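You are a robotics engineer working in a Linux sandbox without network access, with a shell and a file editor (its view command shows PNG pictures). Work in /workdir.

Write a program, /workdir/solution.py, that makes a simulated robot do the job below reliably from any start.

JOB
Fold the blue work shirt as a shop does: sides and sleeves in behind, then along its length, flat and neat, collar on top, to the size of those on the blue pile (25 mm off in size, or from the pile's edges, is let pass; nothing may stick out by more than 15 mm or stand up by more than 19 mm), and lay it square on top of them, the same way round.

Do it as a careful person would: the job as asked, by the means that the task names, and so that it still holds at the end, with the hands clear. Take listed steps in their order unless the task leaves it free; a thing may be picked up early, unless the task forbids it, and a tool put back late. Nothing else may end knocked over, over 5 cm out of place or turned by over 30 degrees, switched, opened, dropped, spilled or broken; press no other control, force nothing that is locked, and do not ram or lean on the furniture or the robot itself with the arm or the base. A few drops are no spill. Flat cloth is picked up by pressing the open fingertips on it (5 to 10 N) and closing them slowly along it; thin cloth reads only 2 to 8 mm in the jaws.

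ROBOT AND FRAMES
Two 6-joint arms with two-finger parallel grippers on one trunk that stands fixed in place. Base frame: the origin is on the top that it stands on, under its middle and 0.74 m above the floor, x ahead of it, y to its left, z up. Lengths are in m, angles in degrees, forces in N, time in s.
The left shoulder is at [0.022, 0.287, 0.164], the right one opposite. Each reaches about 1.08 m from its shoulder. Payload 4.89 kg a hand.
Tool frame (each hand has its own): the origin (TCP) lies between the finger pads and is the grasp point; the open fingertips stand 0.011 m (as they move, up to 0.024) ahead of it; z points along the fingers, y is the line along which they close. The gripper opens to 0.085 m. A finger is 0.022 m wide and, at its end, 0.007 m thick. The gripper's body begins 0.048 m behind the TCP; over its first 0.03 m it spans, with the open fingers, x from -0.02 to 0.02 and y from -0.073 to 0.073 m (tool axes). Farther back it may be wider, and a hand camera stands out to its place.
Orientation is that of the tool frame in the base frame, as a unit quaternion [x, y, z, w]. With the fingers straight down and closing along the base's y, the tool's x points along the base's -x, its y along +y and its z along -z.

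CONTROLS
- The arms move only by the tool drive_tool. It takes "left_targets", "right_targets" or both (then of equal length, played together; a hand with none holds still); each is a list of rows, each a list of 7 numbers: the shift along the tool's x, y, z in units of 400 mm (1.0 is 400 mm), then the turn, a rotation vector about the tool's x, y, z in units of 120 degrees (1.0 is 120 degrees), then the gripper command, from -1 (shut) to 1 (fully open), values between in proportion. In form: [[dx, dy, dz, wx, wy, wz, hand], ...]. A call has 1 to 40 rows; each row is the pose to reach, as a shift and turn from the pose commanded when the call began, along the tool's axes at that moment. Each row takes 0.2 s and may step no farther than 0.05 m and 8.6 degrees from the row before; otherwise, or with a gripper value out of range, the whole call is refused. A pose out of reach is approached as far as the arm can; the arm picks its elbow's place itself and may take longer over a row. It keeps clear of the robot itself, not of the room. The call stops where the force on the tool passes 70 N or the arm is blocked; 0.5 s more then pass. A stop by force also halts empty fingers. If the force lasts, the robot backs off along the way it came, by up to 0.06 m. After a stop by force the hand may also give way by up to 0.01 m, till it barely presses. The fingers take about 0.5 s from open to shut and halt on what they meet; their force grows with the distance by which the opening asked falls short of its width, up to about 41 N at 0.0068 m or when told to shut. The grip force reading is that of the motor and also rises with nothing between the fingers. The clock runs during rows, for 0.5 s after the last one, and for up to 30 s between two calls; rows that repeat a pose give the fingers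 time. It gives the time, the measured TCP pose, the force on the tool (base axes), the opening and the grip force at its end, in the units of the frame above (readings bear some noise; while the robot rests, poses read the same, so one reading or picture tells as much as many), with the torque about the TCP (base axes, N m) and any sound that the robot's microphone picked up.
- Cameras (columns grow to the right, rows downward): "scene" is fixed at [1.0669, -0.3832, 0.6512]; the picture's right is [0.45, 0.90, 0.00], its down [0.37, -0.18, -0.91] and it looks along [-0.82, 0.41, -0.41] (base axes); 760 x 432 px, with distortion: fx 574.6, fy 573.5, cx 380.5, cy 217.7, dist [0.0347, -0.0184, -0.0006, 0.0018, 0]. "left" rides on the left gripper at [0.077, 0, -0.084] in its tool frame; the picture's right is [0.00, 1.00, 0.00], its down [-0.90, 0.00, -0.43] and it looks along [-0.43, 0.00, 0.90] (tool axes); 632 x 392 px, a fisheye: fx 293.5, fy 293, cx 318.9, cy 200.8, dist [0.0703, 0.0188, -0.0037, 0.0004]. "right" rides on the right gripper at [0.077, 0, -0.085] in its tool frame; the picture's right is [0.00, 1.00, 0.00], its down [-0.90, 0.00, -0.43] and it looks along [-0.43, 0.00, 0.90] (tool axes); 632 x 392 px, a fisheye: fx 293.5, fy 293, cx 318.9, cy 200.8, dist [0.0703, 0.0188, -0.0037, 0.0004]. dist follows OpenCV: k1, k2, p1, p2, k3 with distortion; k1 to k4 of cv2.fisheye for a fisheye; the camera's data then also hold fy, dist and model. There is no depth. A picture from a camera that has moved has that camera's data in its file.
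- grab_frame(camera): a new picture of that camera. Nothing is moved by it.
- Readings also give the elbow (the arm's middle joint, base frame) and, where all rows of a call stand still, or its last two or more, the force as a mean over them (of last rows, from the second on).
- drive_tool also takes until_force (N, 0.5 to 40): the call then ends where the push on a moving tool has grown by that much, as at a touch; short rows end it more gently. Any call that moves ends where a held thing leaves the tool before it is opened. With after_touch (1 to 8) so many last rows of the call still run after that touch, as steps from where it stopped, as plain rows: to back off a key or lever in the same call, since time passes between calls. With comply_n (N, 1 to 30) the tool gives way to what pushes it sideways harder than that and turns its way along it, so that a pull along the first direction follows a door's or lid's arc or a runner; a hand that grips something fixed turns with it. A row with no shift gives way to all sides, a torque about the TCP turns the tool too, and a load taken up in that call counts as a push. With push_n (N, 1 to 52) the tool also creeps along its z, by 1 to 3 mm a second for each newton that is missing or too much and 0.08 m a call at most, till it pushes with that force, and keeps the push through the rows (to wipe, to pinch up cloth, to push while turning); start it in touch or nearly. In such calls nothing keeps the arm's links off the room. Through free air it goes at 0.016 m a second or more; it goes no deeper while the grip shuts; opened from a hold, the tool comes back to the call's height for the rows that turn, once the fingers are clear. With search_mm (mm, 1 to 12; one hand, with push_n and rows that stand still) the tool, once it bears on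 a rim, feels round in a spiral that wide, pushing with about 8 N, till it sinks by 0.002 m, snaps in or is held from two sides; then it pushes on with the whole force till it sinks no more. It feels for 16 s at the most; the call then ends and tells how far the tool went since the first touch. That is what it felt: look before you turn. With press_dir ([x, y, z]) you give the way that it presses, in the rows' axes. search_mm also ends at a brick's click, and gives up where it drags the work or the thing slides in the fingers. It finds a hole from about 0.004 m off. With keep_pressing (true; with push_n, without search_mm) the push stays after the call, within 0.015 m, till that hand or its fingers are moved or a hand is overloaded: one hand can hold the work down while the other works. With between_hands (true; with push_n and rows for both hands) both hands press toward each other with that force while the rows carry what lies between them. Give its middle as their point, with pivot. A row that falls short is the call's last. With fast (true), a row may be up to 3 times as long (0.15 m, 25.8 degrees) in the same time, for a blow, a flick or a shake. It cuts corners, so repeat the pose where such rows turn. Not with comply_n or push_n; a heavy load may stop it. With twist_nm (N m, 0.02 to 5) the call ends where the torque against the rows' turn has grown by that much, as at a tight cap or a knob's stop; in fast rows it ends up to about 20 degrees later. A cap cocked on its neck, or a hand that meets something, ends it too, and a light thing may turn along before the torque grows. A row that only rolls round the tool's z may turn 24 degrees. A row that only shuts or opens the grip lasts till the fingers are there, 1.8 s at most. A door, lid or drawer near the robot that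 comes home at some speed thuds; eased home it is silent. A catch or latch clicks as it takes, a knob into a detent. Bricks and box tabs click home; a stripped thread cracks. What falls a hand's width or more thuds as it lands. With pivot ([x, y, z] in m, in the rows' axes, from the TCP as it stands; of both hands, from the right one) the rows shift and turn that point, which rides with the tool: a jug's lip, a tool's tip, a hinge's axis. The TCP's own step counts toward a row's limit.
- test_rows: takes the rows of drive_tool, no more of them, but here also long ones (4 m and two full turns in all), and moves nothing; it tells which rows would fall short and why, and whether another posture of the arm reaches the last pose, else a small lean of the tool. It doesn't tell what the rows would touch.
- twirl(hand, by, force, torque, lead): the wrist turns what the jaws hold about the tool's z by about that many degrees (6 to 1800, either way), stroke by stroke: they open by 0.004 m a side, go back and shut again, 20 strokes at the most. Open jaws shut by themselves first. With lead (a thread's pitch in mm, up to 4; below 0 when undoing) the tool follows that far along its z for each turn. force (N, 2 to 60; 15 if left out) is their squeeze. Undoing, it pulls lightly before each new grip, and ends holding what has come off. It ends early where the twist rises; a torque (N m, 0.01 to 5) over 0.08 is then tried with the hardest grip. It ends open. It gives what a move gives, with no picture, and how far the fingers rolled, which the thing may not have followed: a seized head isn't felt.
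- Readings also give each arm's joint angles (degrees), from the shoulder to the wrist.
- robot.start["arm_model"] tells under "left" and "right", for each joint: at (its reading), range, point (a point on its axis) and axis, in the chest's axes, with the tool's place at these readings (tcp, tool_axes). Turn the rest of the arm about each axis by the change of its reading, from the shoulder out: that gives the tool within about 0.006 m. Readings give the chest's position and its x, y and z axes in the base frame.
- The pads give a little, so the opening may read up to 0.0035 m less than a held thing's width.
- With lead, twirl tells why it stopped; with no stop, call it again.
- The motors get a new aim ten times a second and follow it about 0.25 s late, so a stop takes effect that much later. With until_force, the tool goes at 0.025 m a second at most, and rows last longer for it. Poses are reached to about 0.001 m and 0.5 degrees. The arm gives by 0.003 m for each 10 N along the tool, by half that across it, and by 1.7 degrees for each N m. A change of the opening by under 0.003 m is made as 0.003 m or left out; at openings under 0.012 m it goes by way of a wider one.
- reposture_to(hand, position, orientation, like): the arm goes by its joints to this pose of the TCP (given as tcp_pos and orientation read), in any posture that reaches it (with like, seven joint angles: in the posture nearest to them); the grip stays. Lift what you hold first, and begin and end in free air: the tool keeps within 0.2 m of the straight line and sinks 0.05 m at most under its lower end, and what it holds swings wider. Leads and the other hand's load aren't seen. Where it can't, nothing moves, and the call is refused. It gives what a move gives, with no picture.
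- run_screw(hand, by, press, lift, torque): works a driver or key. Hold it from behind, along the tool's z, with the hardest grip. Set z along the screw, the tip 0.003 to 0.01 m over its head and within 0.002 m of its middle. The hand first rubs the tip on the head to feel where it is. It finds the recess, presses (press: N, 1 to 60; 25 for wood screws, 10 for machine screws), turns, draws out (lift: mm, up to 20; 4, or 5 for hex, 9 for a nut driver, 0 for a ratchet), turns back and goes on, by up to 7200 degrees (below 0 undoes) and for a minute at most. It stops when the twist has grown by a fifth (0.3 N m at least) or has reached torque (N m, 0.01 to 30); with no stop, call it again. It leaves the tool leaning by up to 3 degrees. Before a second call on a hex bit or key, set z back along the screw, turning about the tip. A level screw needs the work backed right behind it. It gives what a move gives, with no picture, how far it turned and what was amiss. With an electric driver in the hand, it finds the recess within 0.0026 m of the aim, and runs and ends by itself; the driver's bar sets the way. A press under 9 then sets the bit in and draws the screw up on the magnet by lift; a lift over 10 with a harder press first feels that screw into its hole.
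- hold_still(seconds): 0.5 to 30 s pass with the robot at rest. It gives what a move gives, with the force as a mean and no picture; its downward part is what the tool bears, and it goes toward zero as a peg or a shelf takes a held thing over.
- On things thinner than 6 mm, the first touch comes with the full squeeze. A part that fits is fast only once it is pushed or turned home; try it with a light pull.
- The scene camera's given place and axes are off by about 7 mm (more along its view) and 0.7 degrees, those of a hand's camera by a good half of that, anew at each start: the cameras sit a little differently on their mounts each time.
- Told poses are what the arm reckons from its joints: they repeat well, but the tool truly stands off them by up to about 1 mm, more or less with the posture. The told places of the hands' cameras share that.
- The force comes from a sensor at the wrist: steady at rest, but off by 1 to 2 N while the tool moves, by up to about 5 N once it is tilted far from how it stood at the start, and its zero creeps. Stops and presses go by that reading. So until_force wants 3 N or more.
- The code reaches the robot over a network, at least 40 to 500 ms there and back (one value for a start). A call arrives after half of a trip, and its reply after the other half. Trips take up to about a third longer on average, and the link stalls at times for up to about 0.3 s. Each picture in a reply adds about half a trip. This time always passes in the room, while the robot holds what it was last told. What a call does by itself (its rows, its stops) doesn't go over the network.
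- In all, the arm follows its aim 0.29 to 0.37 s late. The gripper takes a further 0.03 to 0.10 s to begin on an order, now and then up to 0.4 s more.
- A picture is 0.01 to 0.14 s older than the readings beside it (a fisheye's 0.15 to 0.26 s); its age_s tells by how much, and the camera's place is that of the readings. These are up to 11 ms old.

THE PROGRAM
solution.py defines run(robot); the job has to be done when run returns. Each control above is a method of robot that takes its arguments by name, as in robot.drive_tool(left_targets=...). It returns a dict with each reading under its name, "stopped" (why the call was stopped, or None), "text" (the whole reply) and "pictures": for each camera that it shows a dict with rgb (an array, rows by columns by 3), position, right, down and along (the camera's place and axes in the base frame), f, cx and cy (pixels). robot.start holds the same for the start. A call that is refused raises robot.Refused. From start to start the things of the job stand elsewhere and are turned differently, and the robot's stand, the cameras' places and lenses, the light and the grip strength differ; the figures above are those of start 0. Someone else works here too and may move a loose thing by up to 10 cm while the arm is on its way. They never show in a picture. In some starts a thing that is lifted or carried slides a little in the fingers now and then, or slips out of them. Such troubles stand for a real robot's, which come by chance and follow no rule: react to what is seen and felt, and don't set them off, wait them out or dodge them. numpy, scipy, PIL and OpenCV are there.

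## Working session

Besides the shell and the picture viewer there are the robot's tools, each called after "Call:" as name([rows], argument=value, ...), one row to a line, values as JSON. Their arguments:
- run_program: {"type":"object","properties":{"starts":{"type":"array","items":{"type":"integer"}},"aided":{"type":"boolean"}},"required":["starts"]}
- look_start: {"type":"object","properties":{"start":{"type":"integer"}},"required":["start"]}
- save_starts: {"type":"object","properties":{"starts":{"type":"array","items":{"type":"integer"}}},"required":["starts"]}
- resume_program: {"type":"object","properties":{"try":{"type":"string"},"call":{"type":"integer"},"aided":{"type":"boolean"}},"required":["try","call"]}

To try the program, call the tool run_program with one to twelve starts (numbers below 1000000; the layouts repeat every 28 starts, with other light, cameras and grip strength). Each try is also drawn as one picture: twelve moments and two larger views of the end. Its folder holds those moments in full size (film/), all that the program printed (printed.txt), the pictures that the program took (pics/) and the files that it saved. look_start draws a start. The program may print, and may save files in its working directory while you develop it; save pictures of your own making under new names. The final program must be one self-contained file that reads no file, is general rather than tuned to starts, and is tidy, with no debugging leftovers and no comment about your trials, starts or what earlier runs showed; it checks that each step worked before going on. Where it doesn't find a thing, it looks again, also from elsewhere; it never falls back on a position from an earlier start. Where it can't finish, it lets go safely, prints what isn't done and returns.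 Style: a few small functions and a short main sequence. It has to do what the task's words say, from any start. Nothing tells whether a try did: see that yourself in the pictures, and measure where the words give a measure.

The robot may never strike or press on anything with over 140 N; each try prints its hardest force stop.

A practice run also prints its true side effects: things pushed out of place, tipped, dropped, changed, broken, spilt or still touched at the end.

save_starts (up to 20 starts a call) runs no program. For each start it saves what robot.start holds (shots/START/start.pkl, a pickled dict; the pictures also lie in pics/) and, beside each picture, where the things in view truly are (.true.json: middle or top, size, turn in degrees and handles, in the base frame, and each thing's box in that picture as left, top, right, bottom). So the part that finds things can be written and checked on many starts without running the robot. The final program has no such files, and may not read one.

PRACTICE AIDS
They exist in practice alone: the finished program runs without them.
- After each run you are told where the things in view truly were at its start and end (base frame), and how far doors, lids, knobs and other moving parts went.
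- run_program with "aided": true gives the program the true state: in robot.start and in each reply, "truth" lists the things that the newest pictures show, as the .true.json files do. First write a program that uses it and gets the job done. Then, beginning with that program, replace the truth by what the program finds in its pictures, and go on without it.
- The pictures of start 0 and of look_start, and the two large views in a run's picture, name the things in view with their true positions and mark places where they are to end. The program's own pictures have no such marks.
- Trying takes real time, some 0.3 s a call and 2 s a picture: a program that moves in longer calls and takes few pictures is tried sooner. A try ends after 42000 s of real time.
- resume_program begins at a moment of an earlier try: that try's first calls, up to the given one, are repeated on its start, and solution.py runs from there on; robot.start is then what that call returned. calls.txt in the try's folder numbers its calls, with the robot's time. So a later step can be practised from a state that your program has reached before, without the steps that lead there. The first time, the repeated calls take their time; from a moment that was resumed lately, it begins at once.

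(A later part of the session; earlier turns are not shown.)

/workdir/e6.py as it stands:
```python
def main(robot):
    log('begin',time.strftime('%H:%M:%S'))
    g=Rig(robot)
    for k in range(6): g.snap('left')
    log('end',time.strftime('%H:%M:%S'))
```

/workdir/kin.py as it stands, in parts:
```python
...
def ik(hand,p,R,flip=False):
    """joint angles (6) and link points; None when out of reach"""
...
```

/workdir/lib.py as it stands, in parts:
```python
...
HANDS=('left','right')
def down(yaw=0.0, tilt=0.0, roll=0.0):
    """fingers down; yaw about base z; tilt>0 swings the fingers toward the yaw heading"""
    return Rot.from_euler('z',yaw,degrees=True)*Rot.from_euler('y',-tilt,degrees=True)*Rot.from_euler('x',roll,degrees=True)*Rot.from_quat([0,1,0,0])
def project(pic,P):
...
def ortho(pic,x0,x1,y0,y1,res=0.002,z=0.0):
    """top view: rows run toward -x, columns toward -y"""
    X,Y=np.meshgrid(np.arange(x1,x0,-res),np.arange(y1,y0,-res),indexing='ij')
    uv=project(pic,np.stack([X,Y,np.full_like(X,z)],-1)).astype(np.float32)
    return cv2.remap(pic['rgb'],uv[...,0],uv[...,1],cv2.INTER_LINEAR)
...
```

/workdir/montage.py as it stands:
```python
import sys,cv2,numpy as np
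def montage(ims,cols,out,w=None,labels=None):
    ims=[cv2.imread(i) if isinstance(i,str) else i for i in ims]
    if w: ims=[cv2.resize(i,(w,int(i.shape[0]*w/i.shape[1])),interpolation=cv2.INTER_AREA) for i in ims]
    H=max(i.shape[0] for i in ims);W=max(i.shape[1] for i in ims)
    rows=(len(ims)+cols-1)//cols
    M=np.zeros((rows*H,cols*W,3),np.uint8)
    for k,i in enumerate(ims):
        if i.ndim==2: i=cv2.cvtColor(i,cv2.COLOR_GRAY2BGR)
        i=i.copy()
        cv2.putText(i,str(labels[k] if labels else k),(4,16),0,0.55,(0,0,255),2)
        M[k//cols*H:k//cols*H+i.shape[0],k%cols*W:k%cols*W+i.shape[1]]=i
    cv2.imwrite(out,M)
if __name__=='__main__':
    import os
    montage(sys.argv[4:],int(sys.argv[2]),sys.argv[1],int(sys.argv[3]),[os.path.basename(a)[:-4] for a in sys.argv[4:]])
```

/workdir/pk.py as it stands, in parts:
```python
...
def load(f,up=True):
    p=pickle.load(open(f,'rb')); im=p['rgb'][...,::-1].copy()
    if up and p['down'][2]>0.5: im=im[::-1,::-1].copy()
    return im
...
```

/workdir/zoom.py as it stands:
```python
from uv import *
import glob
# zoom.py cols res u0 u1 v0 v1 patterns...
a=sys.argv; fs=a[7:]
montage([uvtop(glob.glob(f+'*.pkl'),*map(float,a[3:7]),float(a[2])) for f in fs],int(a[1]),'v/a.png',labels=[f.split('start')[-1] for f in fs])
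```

View /workdir/v/b.png

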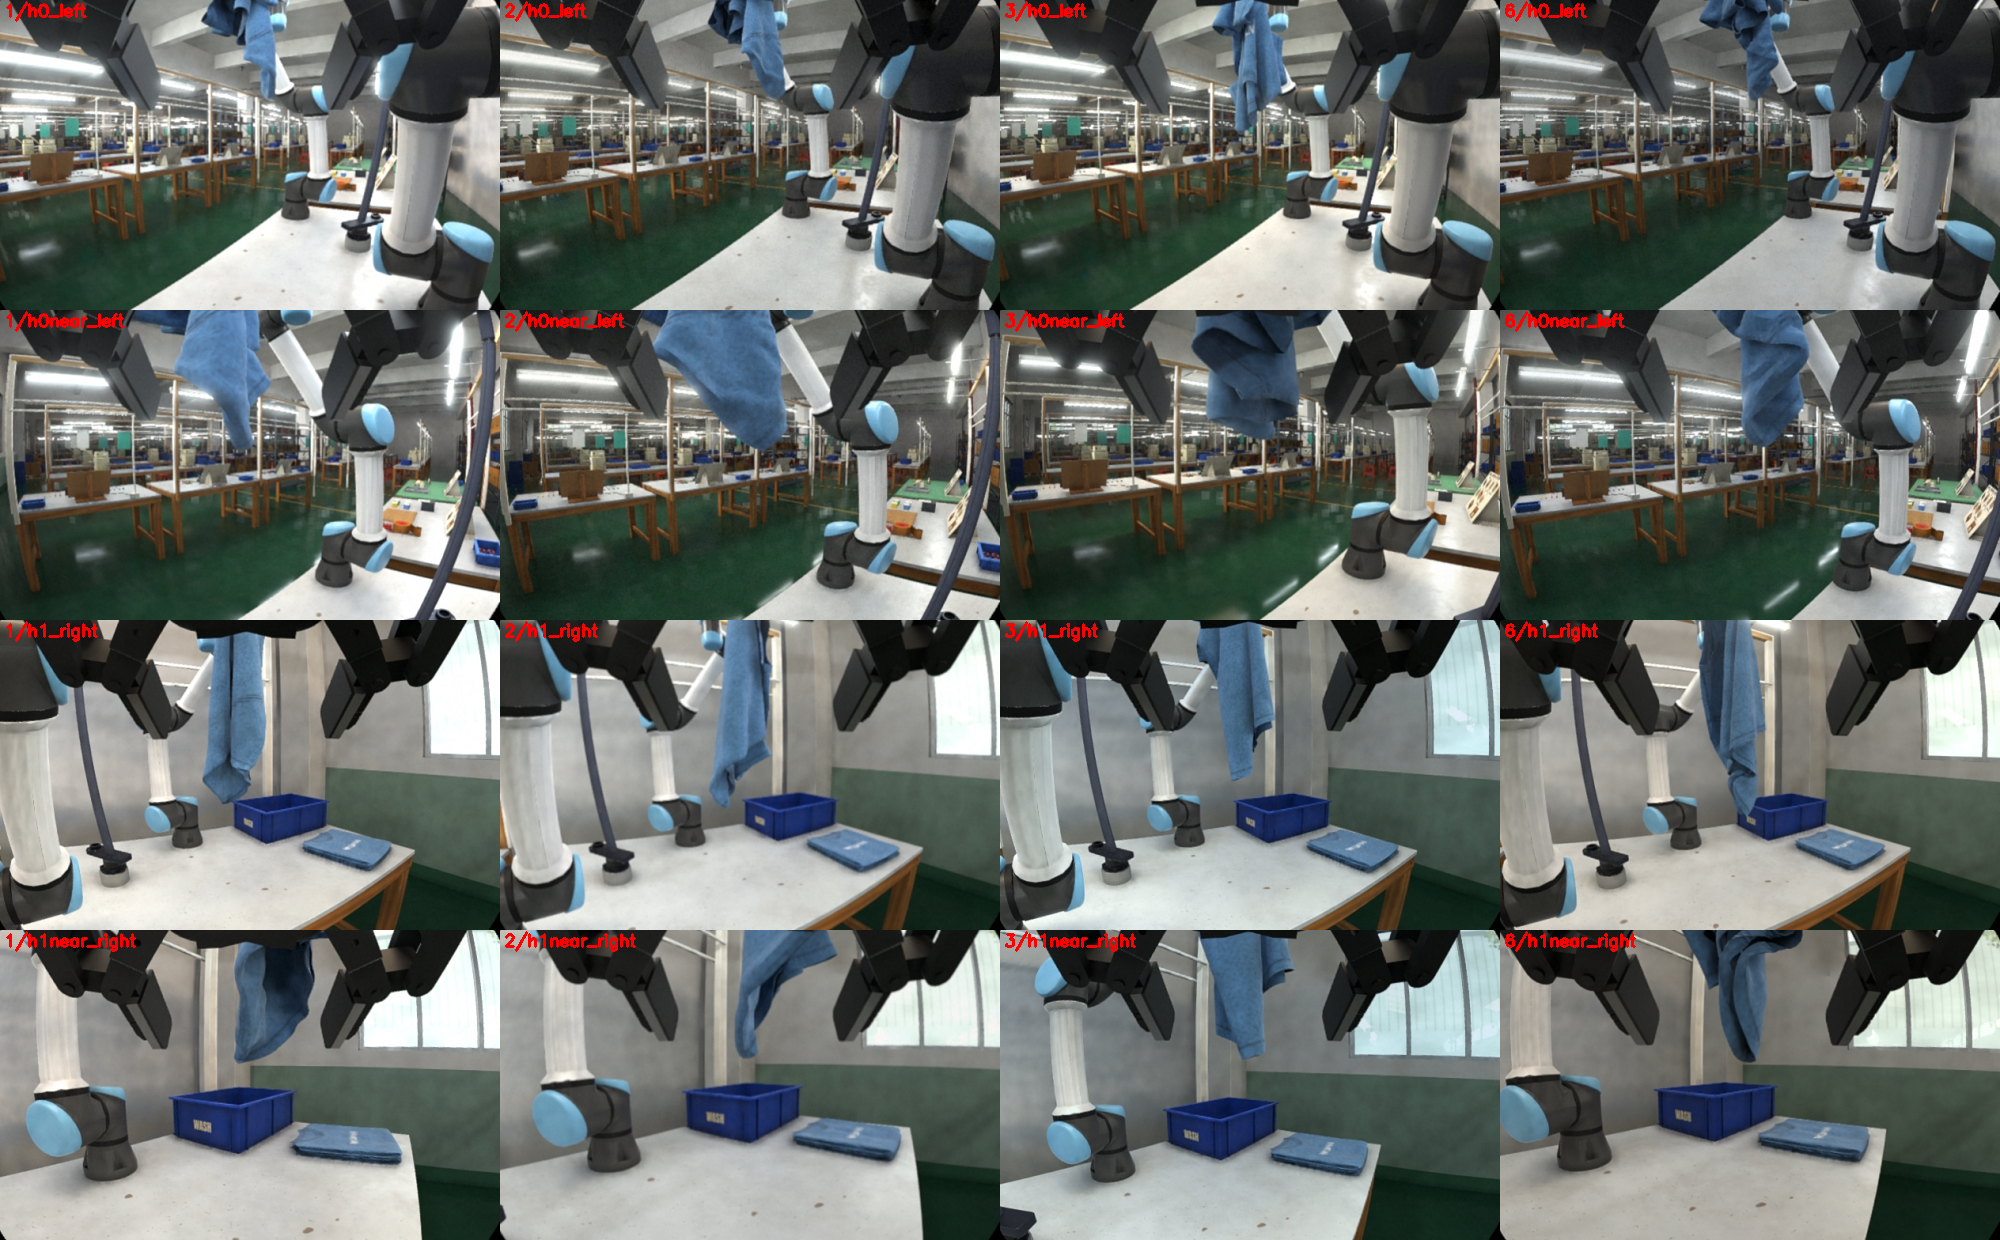

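View /workdir/v/a.png

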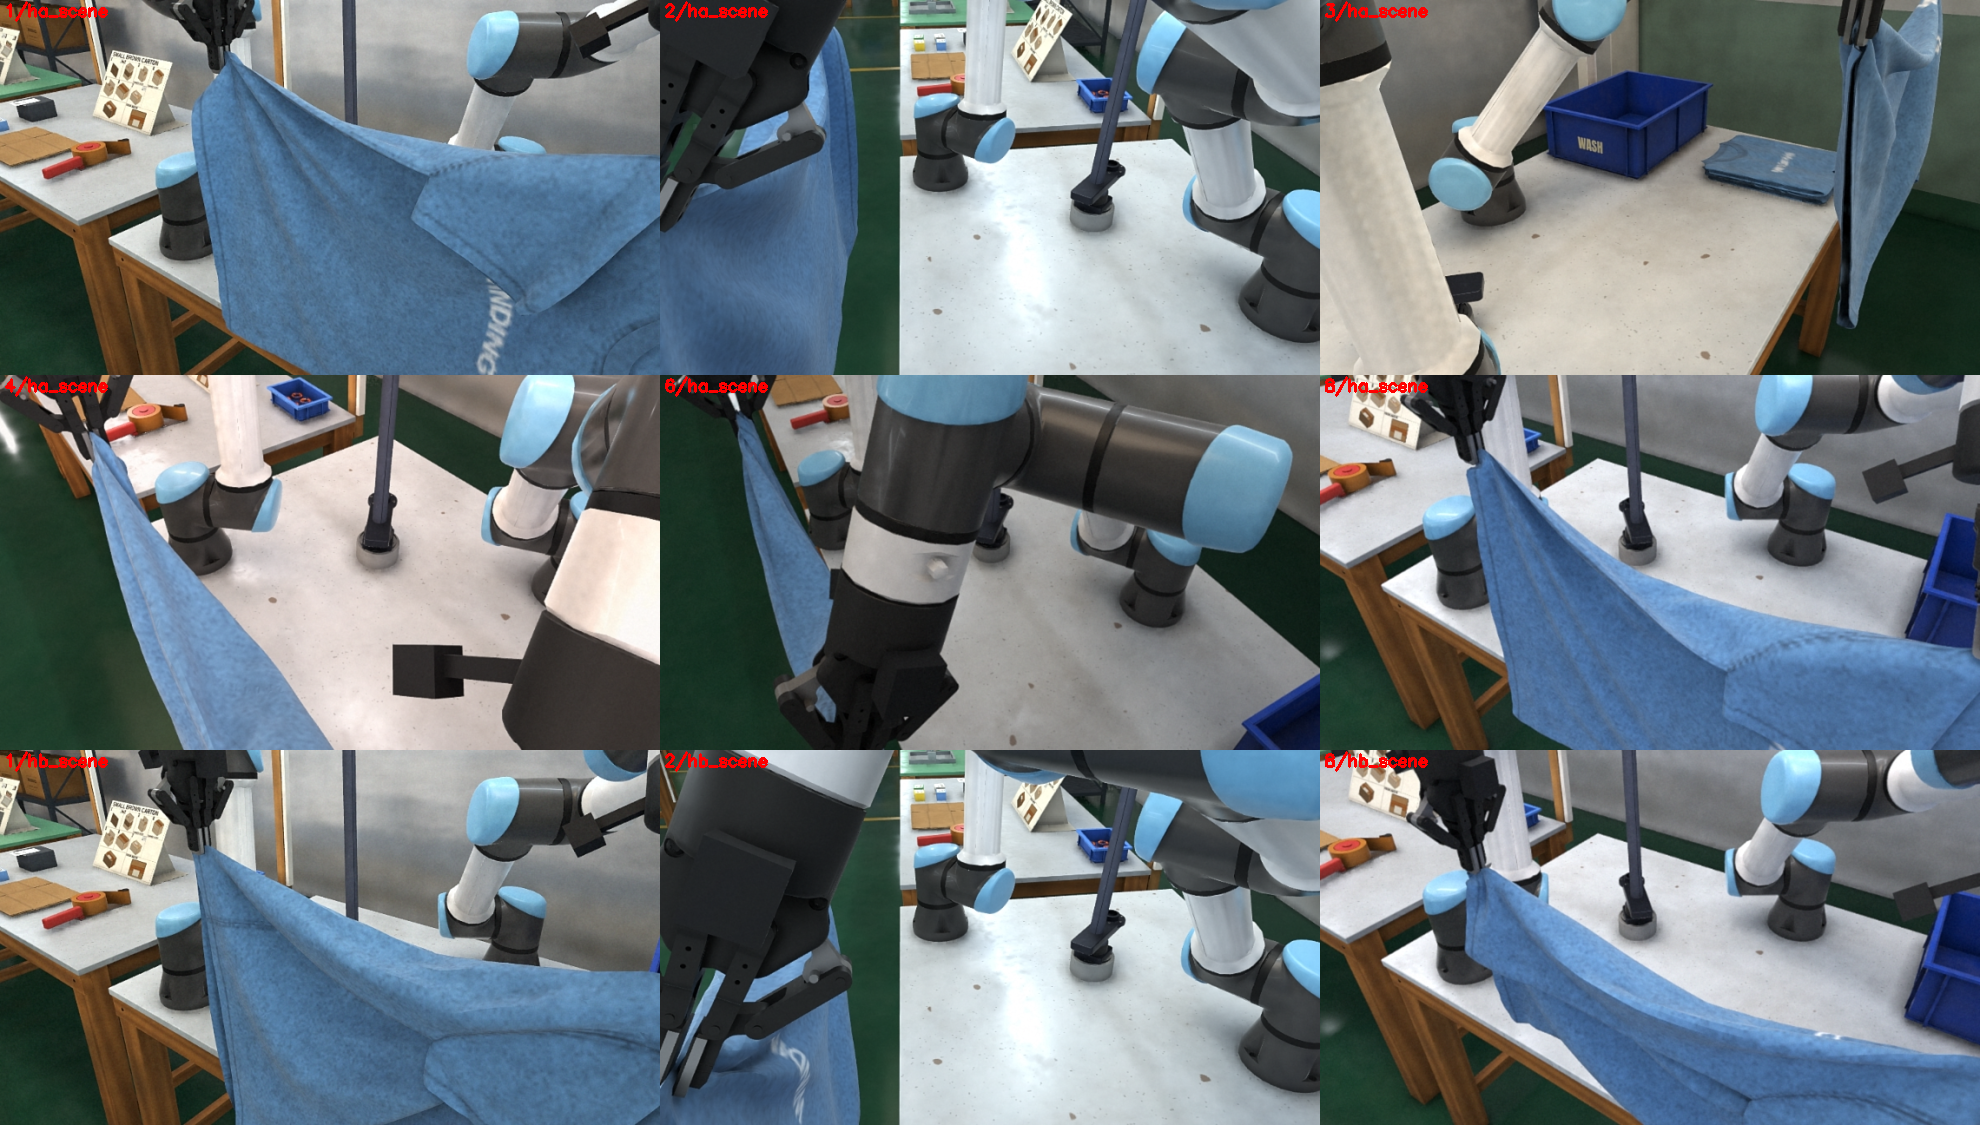

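```bash
cd /workdir; for f in runs/009_*/log.txt runs/012_*/log.txt runs/013_*/log.txt; do echo $f $(grep -E "^k " $f | cut -c1-12) $(grep -E "^g1" $f | grep -oE " w[0-9.]+" | tr -d '\n'); done; sed -n 1,22p runs/013_start3/log.txt | cut -c1-220; python3 zoom.py 6 0.001 0.0 0.4 -0.4 0.0 runs/013_start{1,2,3,4,6,8}/heap_r runs/012_start{1,2,3,4,6,8}/heap_r
```

```text
runs/009_start13/log.txt k 2 L 0.4537 k 0 L 0.7194 k 1 L 0.3588 w0.0853 w0.0076
runs/009_start17/log.txt k 2 L 0.4151 k 0 L 0.7091 k 1 L 0.3275 w0.085 w0.0281
runs/009_start2/log.txt k 2 L 0.4632 k 0 L 0.6967 w0.0853 w0.0067
runs/009_start4/log.txt k 2 L 0.4626 k 0 L 0.7157 w0.0852 w0.0051
runs/009_start7/log.txt k 2 L 0.4255 k 3 L 0.5714 w0.0853 w0.0088
runs/009_start8/log.txt k 2 L 0.5593 k 3 L 0.6394 w0.0852 w0.0048
runs/012_start1/log.txt k 2 L 0.4634 k 0 L 0.6821 w0.0851 w0.0053
runs/012_start2/log.txt k 2 L 0.4585 k 0 L 0.7062 w0.0853 w0.0061
runs/012_start3/log.txt k 2 L 0.4587 k 0 L 0.7754 w0.085 w0.0066
runs/012_start4/log.txt k 2 L 0.4614 k 0 L 0.7067 w0.0852 w0.0057
runs/012_start6/log.txt k 2 L 0.4593 k 0 L 0.7220 w0.0852 w0.0065
runs/012_start8/log.txt k 2 L 0.4661 k 0 L 0.6916 w0.0852 w0.0064
runs/013_start1/log.txt k 2 L 0.4601 k 0 L 0.6951 w0.0851 w0.0046
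runs/013_start2/log.txt k 2 L 0.4585 k 0 L 0.7079 w0.0853 w0.0061
runs/013_start3/log.txt k 2 L 0.5650 k 0 L 0.6270 w0.085 w0.0047
runs/013_start4/log.txt k 2 L 0.4596 k 0 L 0.6957 w0.0852 w0.0057
runs/013_start6/log.txt k 2 L 0.4602 k 0 L 0.7193 w0.0852 w0.006
runs/013_start8/log.txt k 2 L 0.4574 k 0 L 0.7092 w0.0852 w0.0052
lane 2
pushed t 7.5 wall 11 | l [0.6933, 0.3413, 0.1505] w0.085 F[0.6, -0.6, -0.3] | r [0.5198, -0.2107, 0.3362] w0.085 F[0.1, 0.0, -0.2] 
    heap [[0.327, -0.049, 0.055], [0.417, -0.049, 0.002], [0.349, -0.058, 0.001], [0.363, 0.084, 0.001]] [0.345, -0.002, 0.004] 0.13
g1 t 14.7 wall 40 | l [0.5796, 0.5301, 0.4504] w0.085 F[-0.5, 1.4, -1.8] | r [0.3311, -0.0381, 0.0985] w0.0047 F[0.6, -0.6, 1.7] 
up t 20.1 wall 128 | l [0.5796, 0.5302, 0.4504] w0.085 F[-0.2, 1.5, -1.9] | r [0.42, 0.0397, 1.0] w0.0043 F[0.7, -1.3, 1.8] 
    h0 [[0.456, 0.081, 0.882], [0.481, 0.152, 0.683], [0.452, -0.018, 0.42], [0.363, 0.044, 0.555]] [0.446, 0.112, 0.486] 0.08
    h0near [[0.459, 0.08, 0.882], [0.483, 0.146, 0.682], [0.438, -0.006, 0.418], [0.37, 0.053, 0.551]] [0.474, 0.113, 0.487] 0.07
h0 took t 27.2 wall 227 | l [0.4519, -0.0281, 0.4398] w0.0027 F[0.7, 1.2, -0.5] | r [0.42, 0.0397, 0.9996] w0.0043 F[0.4, -0.9, 0.9] 
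k 2 L 0.5650203536156906
swapped t 33.9 wall 365 | l [0.4207, 0.0796, 0.9999] w0.0027 F[3.8, 0.0, 1.5] | r [0.5795, -0.4097, 0.45] w0.085 F[-0.1, -2.5, 0.6] 
    h1 [[0.438, -0.034, 0.362], [0.475, 0.096, 0.513], [0.441, 0.059, 0.986], [0.302, 0.08, 0.721]] [0.406, 0.101, 1.04] 0.07
    h1near [[0.433, -0.016, 0.359], [0.47, 0.118, 0.515], [0.441, 0.059, 0.986], [0.295, 0.078, 0.722]] [0.406, 0.101, 1.04] 0.07
h1 took t 39.3 wall 473 | l [0.4207, 0.0796, 0.9999] w0.0027 F[3.2, 0.1, 1.1] | r [0.4397, -0.024, 0.3822] w0.0035 F[0.1, -2.5, 1.3] 
k 0 L 0.6270256387637528
dlaid t 50.1 wall 690 | l [0.5053, 0.2725, 0.4801] w0.085 F[0.8, 0.0, -0.1] | r [0.1727, 0.0389, 0.1005] w0.0035 F[0.2, -0.6, 0.3] 
    d [[0.164, 0.031, 0.082], [0.519, 0.116, 0.002], [0.699, 0.544, 0.063], [0.548, 0.346, 0.001]] [0.693, 0.456, 0.072] 0.27
   uw [[0.138, 0.351, 0.082], [0.449, 0.16, 0.002], [0.879, 0.335, 0.063], [0.632, 0.302, 0.001], [0.812, 0.277, 0.072]] 0.107
   fit scale 0.464
at t 53.6 wall 751 | l [0.6213, 0.378, 0.0286] w0.0254 F[0.1, -0.9, 2.5] | r [0.1728, 0.0389, 0.1006] w0.0035 F[0.1, -0.6, 0.4] 
pinched t 60.3 wall 893 | l [0.6215, 0.3781, 0.0279] w0.0039 F[-0.5, -0.4, 7.1] | r [0.1728, 0.0389, 0.1006] w0.0035 F[0.3, -0.5, 0.2] 
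hang t 64.9 wall 973 | l [0.8494, 0.1091, 0.5383] w0.0023 F[1.5, -1.7, 0.8] | r [0.4633, -0.2794, 0.5402] w0.0035 F[0.2, 0.1, -1.0] 
    ha [[0.454, -0.287, 0.522], [0.582, -0.215, 0.101], [0.927, 0.109, 0.166], [0.724, 0.058, 0.218]] [0.841, 0.111, 0.327] 0.16
```

View /workdir/v/a.png

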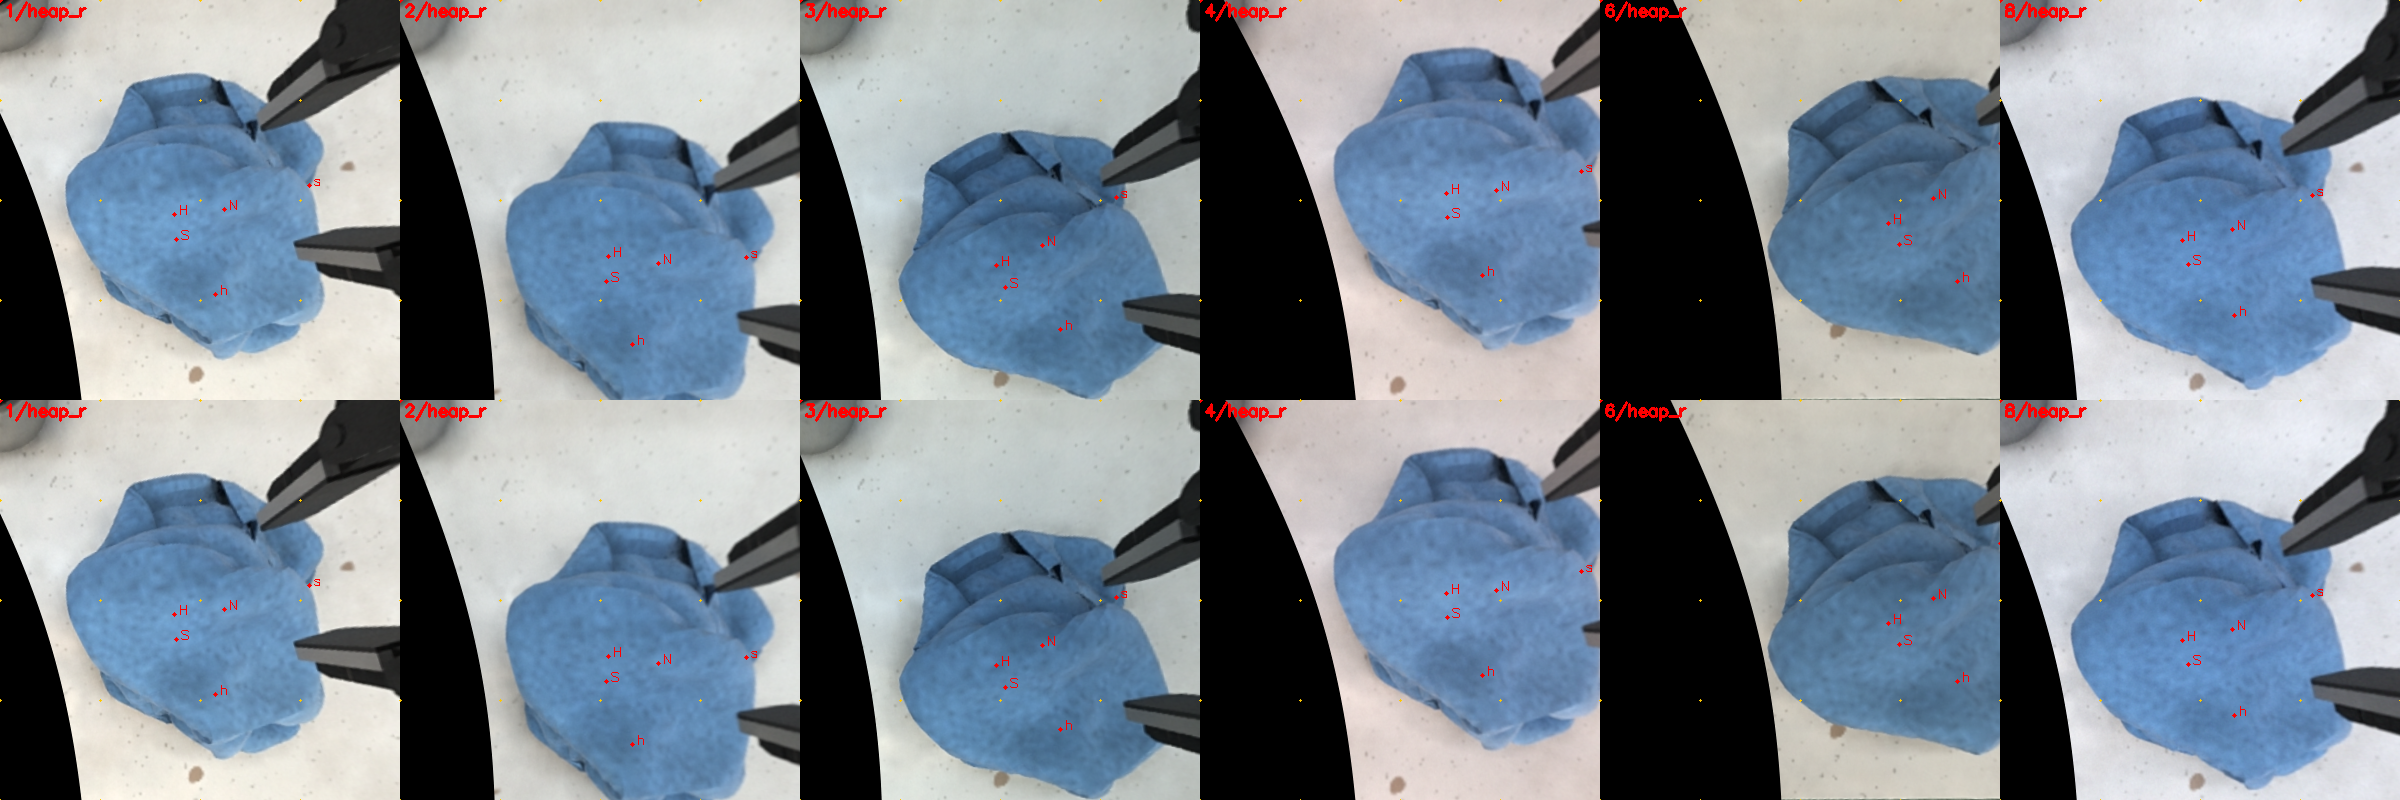

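```bash
cd /workdir; python3 - <<'E'
from lib import *
from montage import montage
ims=[];lab=[]
for s in (0,3,5,11):
    for h in HANDS:
        p=pickle.load(open(f'runs/005_start{s}/a_{h}.pkl','rb'))
        ims.append(ortho(p,-0.3,1.1,-0.7,1.2,0.004)[...,::-1].copy()); lab.append(f'{s}{h}')
montage(ims,4,'v/a.png',labels=lab)
p=pickle.load(open(f'runs/005_start5/a_left.pkl','rb'))
for t in p['truth']: print(t)
E
grep -n -i "taut\|until" runs/012_start*/log.txt | head -20 | cut -c1-250; grep -n "until_force" -B3 -A3 e7.py
```

```text
{'name': 'blue work shirt', 'centre': [0.217, 0.201, 0.045], 'corners': [[0.117, 0.18, 0.09], [0.257, 0.098, 0.001], [0.376, 0.216, 0.002], [0.2, 0.346, 0.001]], 'top_z': 0.133, 'own_corners': [[0.213, 0.189, 0.055], [0.303, 0.193, 0.002], [0.236, 0.181, 0.001], [0.243, 0.324, 0.001]], 'lies_open': 0.13, 'neck': [0.23, 0.237, 0.004]}
```

View /workdir/v/a.png

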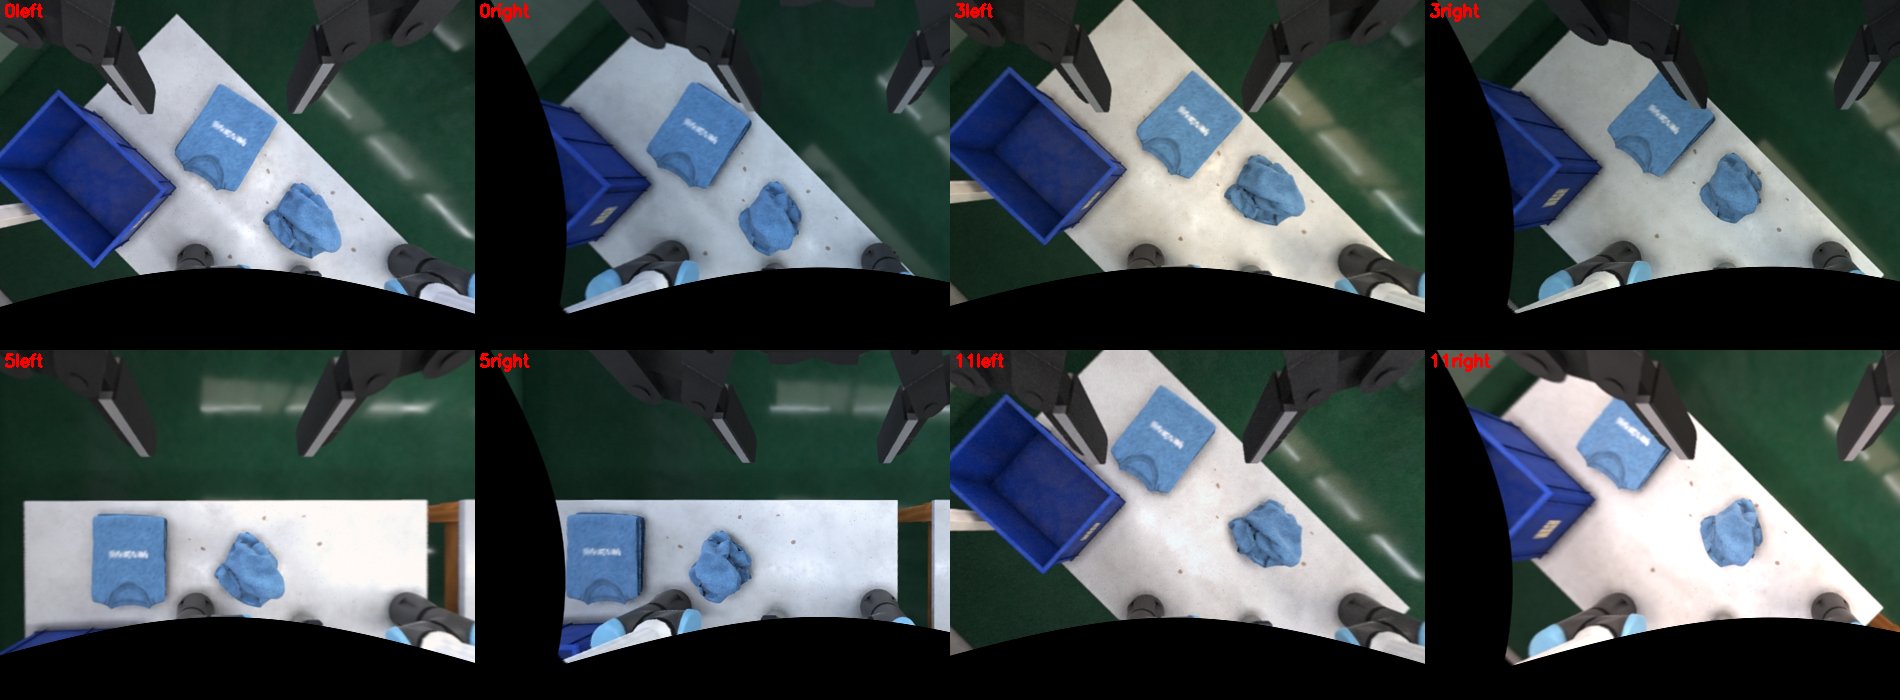

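```bash
cd /workdir; grep -n "until_force" -B4 -A4 e6.py e5.py | head -40; grep -h -i "taut\|stretch" runs/009_*/log.txt | cut -c1-260 | head; python3 - <<'E'
from lib import *
from montage import montage
import glob
ims=[];lab=[]
for s in (1,2,3,4,6,8):
  for h,f in(('left','h0_left'),('right','h1_right')):
    p=pickle.load(open(f'runs/013_start{s}/{f}.pkl','rb')); q=pickle.load(open(f'runs/013_start{s}/a_{h}.pkl','rb'))
    o=ortho(q,0.1,0.6,-0.2,0.5,0.01).reshape(-1,3).astype(float); o=o[(o.min(1)>90)&(o[:,0]>0.8*o[:,2])]; wb=np.median(o,0)
    im=cv2.GaussianBlur(p['rgb'],(0,0),0.8).astype(np.float32)/wb
    r,g=im[...,0]/(im[...,2]+.02),im[...,1]/(im[...,2]+.02)
    m=(r<0.68)&(g<0.95)&(g>0.3)
    hue=(g-r)/(1-r+1e-3)
    v=np.zeros(m.shape+(3,),np.uint8)+p['rgb'][...,::-1]//3
    c=cv2.applyColorMap(np.clip(hue*255/0.9,0,255).astype(np.uint8),cv2.COLORMAP_JET); v[m]=c[m]
    ims.append(v[::-1,::-1].copy()); lab.append(f'{s}{f} {wb}')
    t=p['truth'][0]; C=np.array(t['own_corners']); lo=C[np.argmin(C[:,2])]; uv=project(p,[lo+[0,0,0.08]])[0].astype(int)
    sl=np.s_[uv[1]-4:uv[1]+4,uv[0]-4:uv[0]+4]; print(s,f,wb,np.round([np.median(x[sl]) for x in(r,g,hue,im[...,2])],2))
montage(ims,4,'v/a.png',500,labels=lab)
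E
```

```text
e5.py-39-        L=np.linalg.norm(g.p[h]-g.p[o]); log('k',k,'L',L)
e5.py-40-        if not last:
e5.py-41-            swap(g,h,o,L); h,o=o,h
e5.py-42-    g.go(**spread(g,L*0.95),step=0.049); say(g,'spread')
e5.py:43:    g.go(left=[(g.p['left']+[0,0.12,0],)],right=[(g.p['right']-[0,0.12,0],)],step=0.005,kw=dict(until_force=3)); say(g,'taut')
e5.py-44-    for c in('scene','left','right'): truth(g,c,'taut')
e5.py-45-    L=g.p['left'][1]-g.p['right'][1]-0.01
e5.py-46-    e=np.array([0.5,0.866,0]) if L<0.62 else np.array([0.25,0.968,0]); m=(0.36,0.1,0) if L<0.62 else (0.42,0.08,0); n=np.array([-0.866,0.5,0]); W={}
e5.py-47-    for h in HANDS:
taut t 55.1 wall 1461 | l [0.5203, 0.2028, 0.6194] w0.0048 F[-0.7, -1.8, -1.5] | r [0.5201, -0.2029, 0.6211] w0.0028 F[2.2, 4.8, 3.2] stopped in row 9 (left hand): the force on the tool changed by as much as was asked; the commanded pose now lies on the row's 
    taut [[0.522, -0.202, 0.601], [0.529, 0.198, 0.604], [0.519, 0.207, 0.241], [0.566, 0.06, 0.198]] [0.54, 0.143, 0.258] 0.12
    taut [[0.522, -0.202, 0.601], [0.529, 0.198, 0.604], [0.521, 0.212, 0.241], [0.561, 0.06, 0.197]] [0.543, 0.147, 0.258] 0.12
    taut [[0.522, -0.202, 0.601], [0.529, 0.198, 0.604], [0.518, 0.212, 0.241], [0.564, 0.061, 0.197]] [0.543, 0.147, 0.258] 0.12
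taut t 51.3 wall 1399 | l [0.5201, 0.2757, 0.6197] w0.0 F[-0.9, -2.0, -1.4] | r [0.5201, -0.275, 0.6205] w0.002 F[-3.0, -0.4, -4.1] 
    taut [[0.503, -0.285, 0.602], [0.484, -0.184, 0.271], [0.542, -0.051, 0.001], [0.528, -0.312, 0.108]] [0.514, -0.213, -0.03] 0.1
    taut [[0.503, -0.285, 0.602], [0.484, -0.185, 0.271], [0.542, -0.051, 0.001], [0.528, -0.311, 0.108]] [0.514, -0.212, -0.03] 0.1
    taut [[0.503, -0.284, 0.602], [0.484, -0.183, 0.271], [0.542, -0.051, 0.001], [0.525, -0.306, 0.107]] [0.514, -0.211, -0.031] 0.1
taut t 38.2 wall 1151 | l [0.5194, 0.3773, 0.6194] w0.0049 F[-1.4, -2.7, -1.2] | r [0.5205, -0.3771, 0.6193] w0.0023 F[4.2, 0.6, -2.4] stopped in row 12 (right hand): the force on the tool changed by as much as was asked; the commanded pose now lies on the row
    taut [[0.529, -0.373, 0.602], [0.512, -0.037, 0.341], [0.531, 0.371, 0.593], [0.555, -0.157, 0.207]] [0.544, 0.204, 0.32] 0.13
1 h0_left [204. 204. 202.] [0.53 0.73 0.43 0.93]
1 h1_right [188. 187. 183.] [0.55 0.77 0.48 0.53]
2 h0_left [202.  204.5 200. ] [0.51 0.73 0.44 0.75]
2 h1_right [200. 203. 200.] [0.54 0.73 0.42 0.52]
3 h0_left [205. 202. 193.] [0.51 0.73 0.45 0.67]
3 h1_right [185.  193.  191.5] [0.52 0.74 0.45 0.73]
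4 h0_left [227. 225. 233.] [0.45 0.67 0.4  0.44]
4 h1_right [214. 204. 203.] [0.59 0.77 0.44 0.71]
6 h0_left [183. 185. 183.] [0.52 0.73 0.43 0.67]
6 h1_right [173. 171. 164.] [0.51 0.73 0.45 0.71]
8 h0_left [233. 237. 241.] [0.48 0.7  0.42 0.63]
8 h1_right [204. 207. 214.] [0.45 0.68 0.42 0.42]
```

View /workdir/v/a.png

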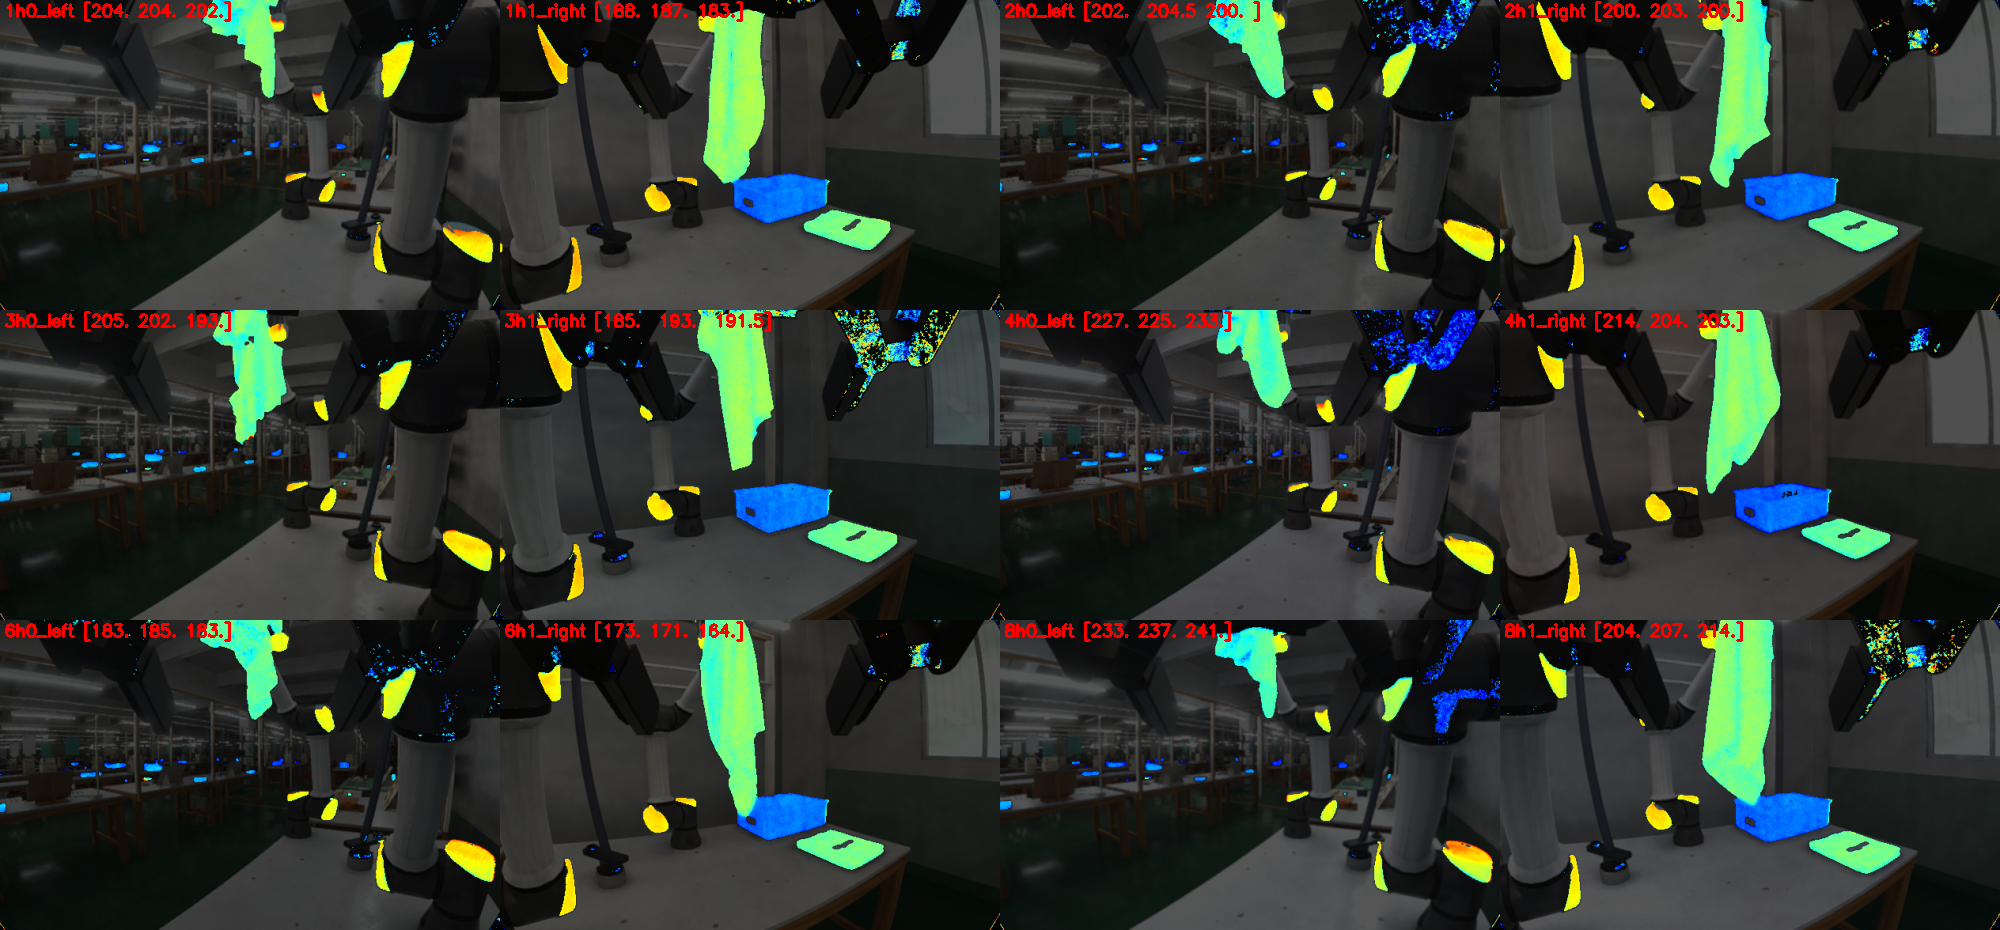

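```bash
cd /workdir; python3 - <<'E'
from lib import *
import kin
for h,s,z in(('left',1,0.50),('right',-1,0.36)):
  for hd in (70,85,100,115,130,140,150):
    out=[]
    for dist in (0.0,0.16,0.28):
        y=-hd*s; R=down(y,60); a=np.array([np.cos(np.radians(y)),np.sin(np.radians(y)),0]); p=np.array([0.40,0.07,z])-dist*a
        r=kin.ik(h,p,R); out.append(None if r is None else np.round(r[0]).astype(int).tolist())
    print(h,hd,out)
import pickle
s=pickle.load(open('shots/0/start.pkl','rb')); print(s['arm_model']['left'] if isinstance(s['arm_model'],dict) else s['arm_model']); print(s['pictures']['left'].keys())
E
```

```text
left 70 [[4, -27, 114, 122, 38, -48], [-38, -40, 103, 35, 35, -123], [-73, -35, 96, 6, 59, -160]]
left 85 [[1, -23, 106, 94, 31, -78], [-29, -24, 95, 36, 38, -132], [-49, -18, 89, 20, 51, -153]]
left 100 [[1, -14, 94, 65, 31, -107], [-21, -10, 84, 32, 42, -141], [-35, -2, 76, 23, 52, -153]]
left 115 [[3, -4, 81, 45, 36, -128], [-14, 4, 70, 27, 48, -148], [-24, 14, 57, 19, 55, -156]]
left 130 [[7, 6, 69, 31, 44, -143], [-7, 18, 52, 19, 54, -155], [-14, 34, 27, 7, 59, -160]]
left 140 [[9, 12, 61, 24, 49, -150], [-2, 29, 36, 11, 58, -159], None]
left 150 [[12, 18, 53, 18, 55, -156], [3, 44, 9, -3, 62, -162], None]
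right 70 [[28, -4, 123, 170, 54, -24], [2, -36, 138, 136, 37, -51], [-40, -54, 126, 41, 36, -126]]
right 85 [[23, -3, 119, 155, 40, -43], [-2, -25, 126, 106, 30, -85], [-26, -30, 120, 58, 36, -128]]
right 100 [[20, -1, 112, 128, 32, -70], [-1, -11, 111, 82, 32, -111], [-17, -9, 105, 57, 40, -136]]
right 115 [[20, 3, 100, 95, 30, -100], [2, 4, 93, 64, 37, -130], [-9, 9, 85, 50, 44, -144]]
right 130 [[21, 12, 86, 68, 35, -124], [7, 18, 74, 49, 43, -142], [-2, 27, 61, 39, 50, -151]]
right 140 [[23, 18, 76, 55, 40, -136], [11, 28, 60, 40, 48, -149], [3, 41, 39, 28, 54, -155]]
right 150 [[25, 24, 66, 45, 45, -145], [14, 39, 42, 30, 53, -154], None]
{'at': [16.06, 6.66, 0.0, 85.49, 92.17, 89.99, 16.05], 'range': [[-170.0, 170.0], [-95.0, 112.0], [0.0, 0.0], [2.0, 164.0], [-66.0, 273.0], [-170.0, 170.0], [-175.0, 175.0]], 'point': [[0.06, 0.42, 0.0], [0.0218, 0.2874, 0.0], [0.0218, 0.2874, 0.0], [0.1054, 0.3996, 0.4222], [0.4819, 0.2913, 0.4074], [0.4468, 0.1692, 0.4074], [0.5429, 0.1416, 0.3074]], 'axis': [[0.0, 0.0, -1.0], [0.2766, 0.961, 0.0], [0.0, 0.0, 0.0], [0.2766, 0.961, 0.0], [-0.2766, -0.961, 0.0], [0.961, -0.2766, 0.0002], [-0.0002, 0.0002, 1.0]], 'slides': [False, False, False, False, False, False, False], 'tcp': [0.5429, 0.1415, 0.1654], 'tool_axes': [[-1.0, 0.0001, -0.0002], [0.0001, 1.0, -0.0002], [0.0002, -0.0002, -1.0]]}
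dict_keys(['position', 'right', 'down', 'along', 'f', 'cx', 'cy', 'fy', 'dist', 'model', 'age_s', 'rgb'])
```

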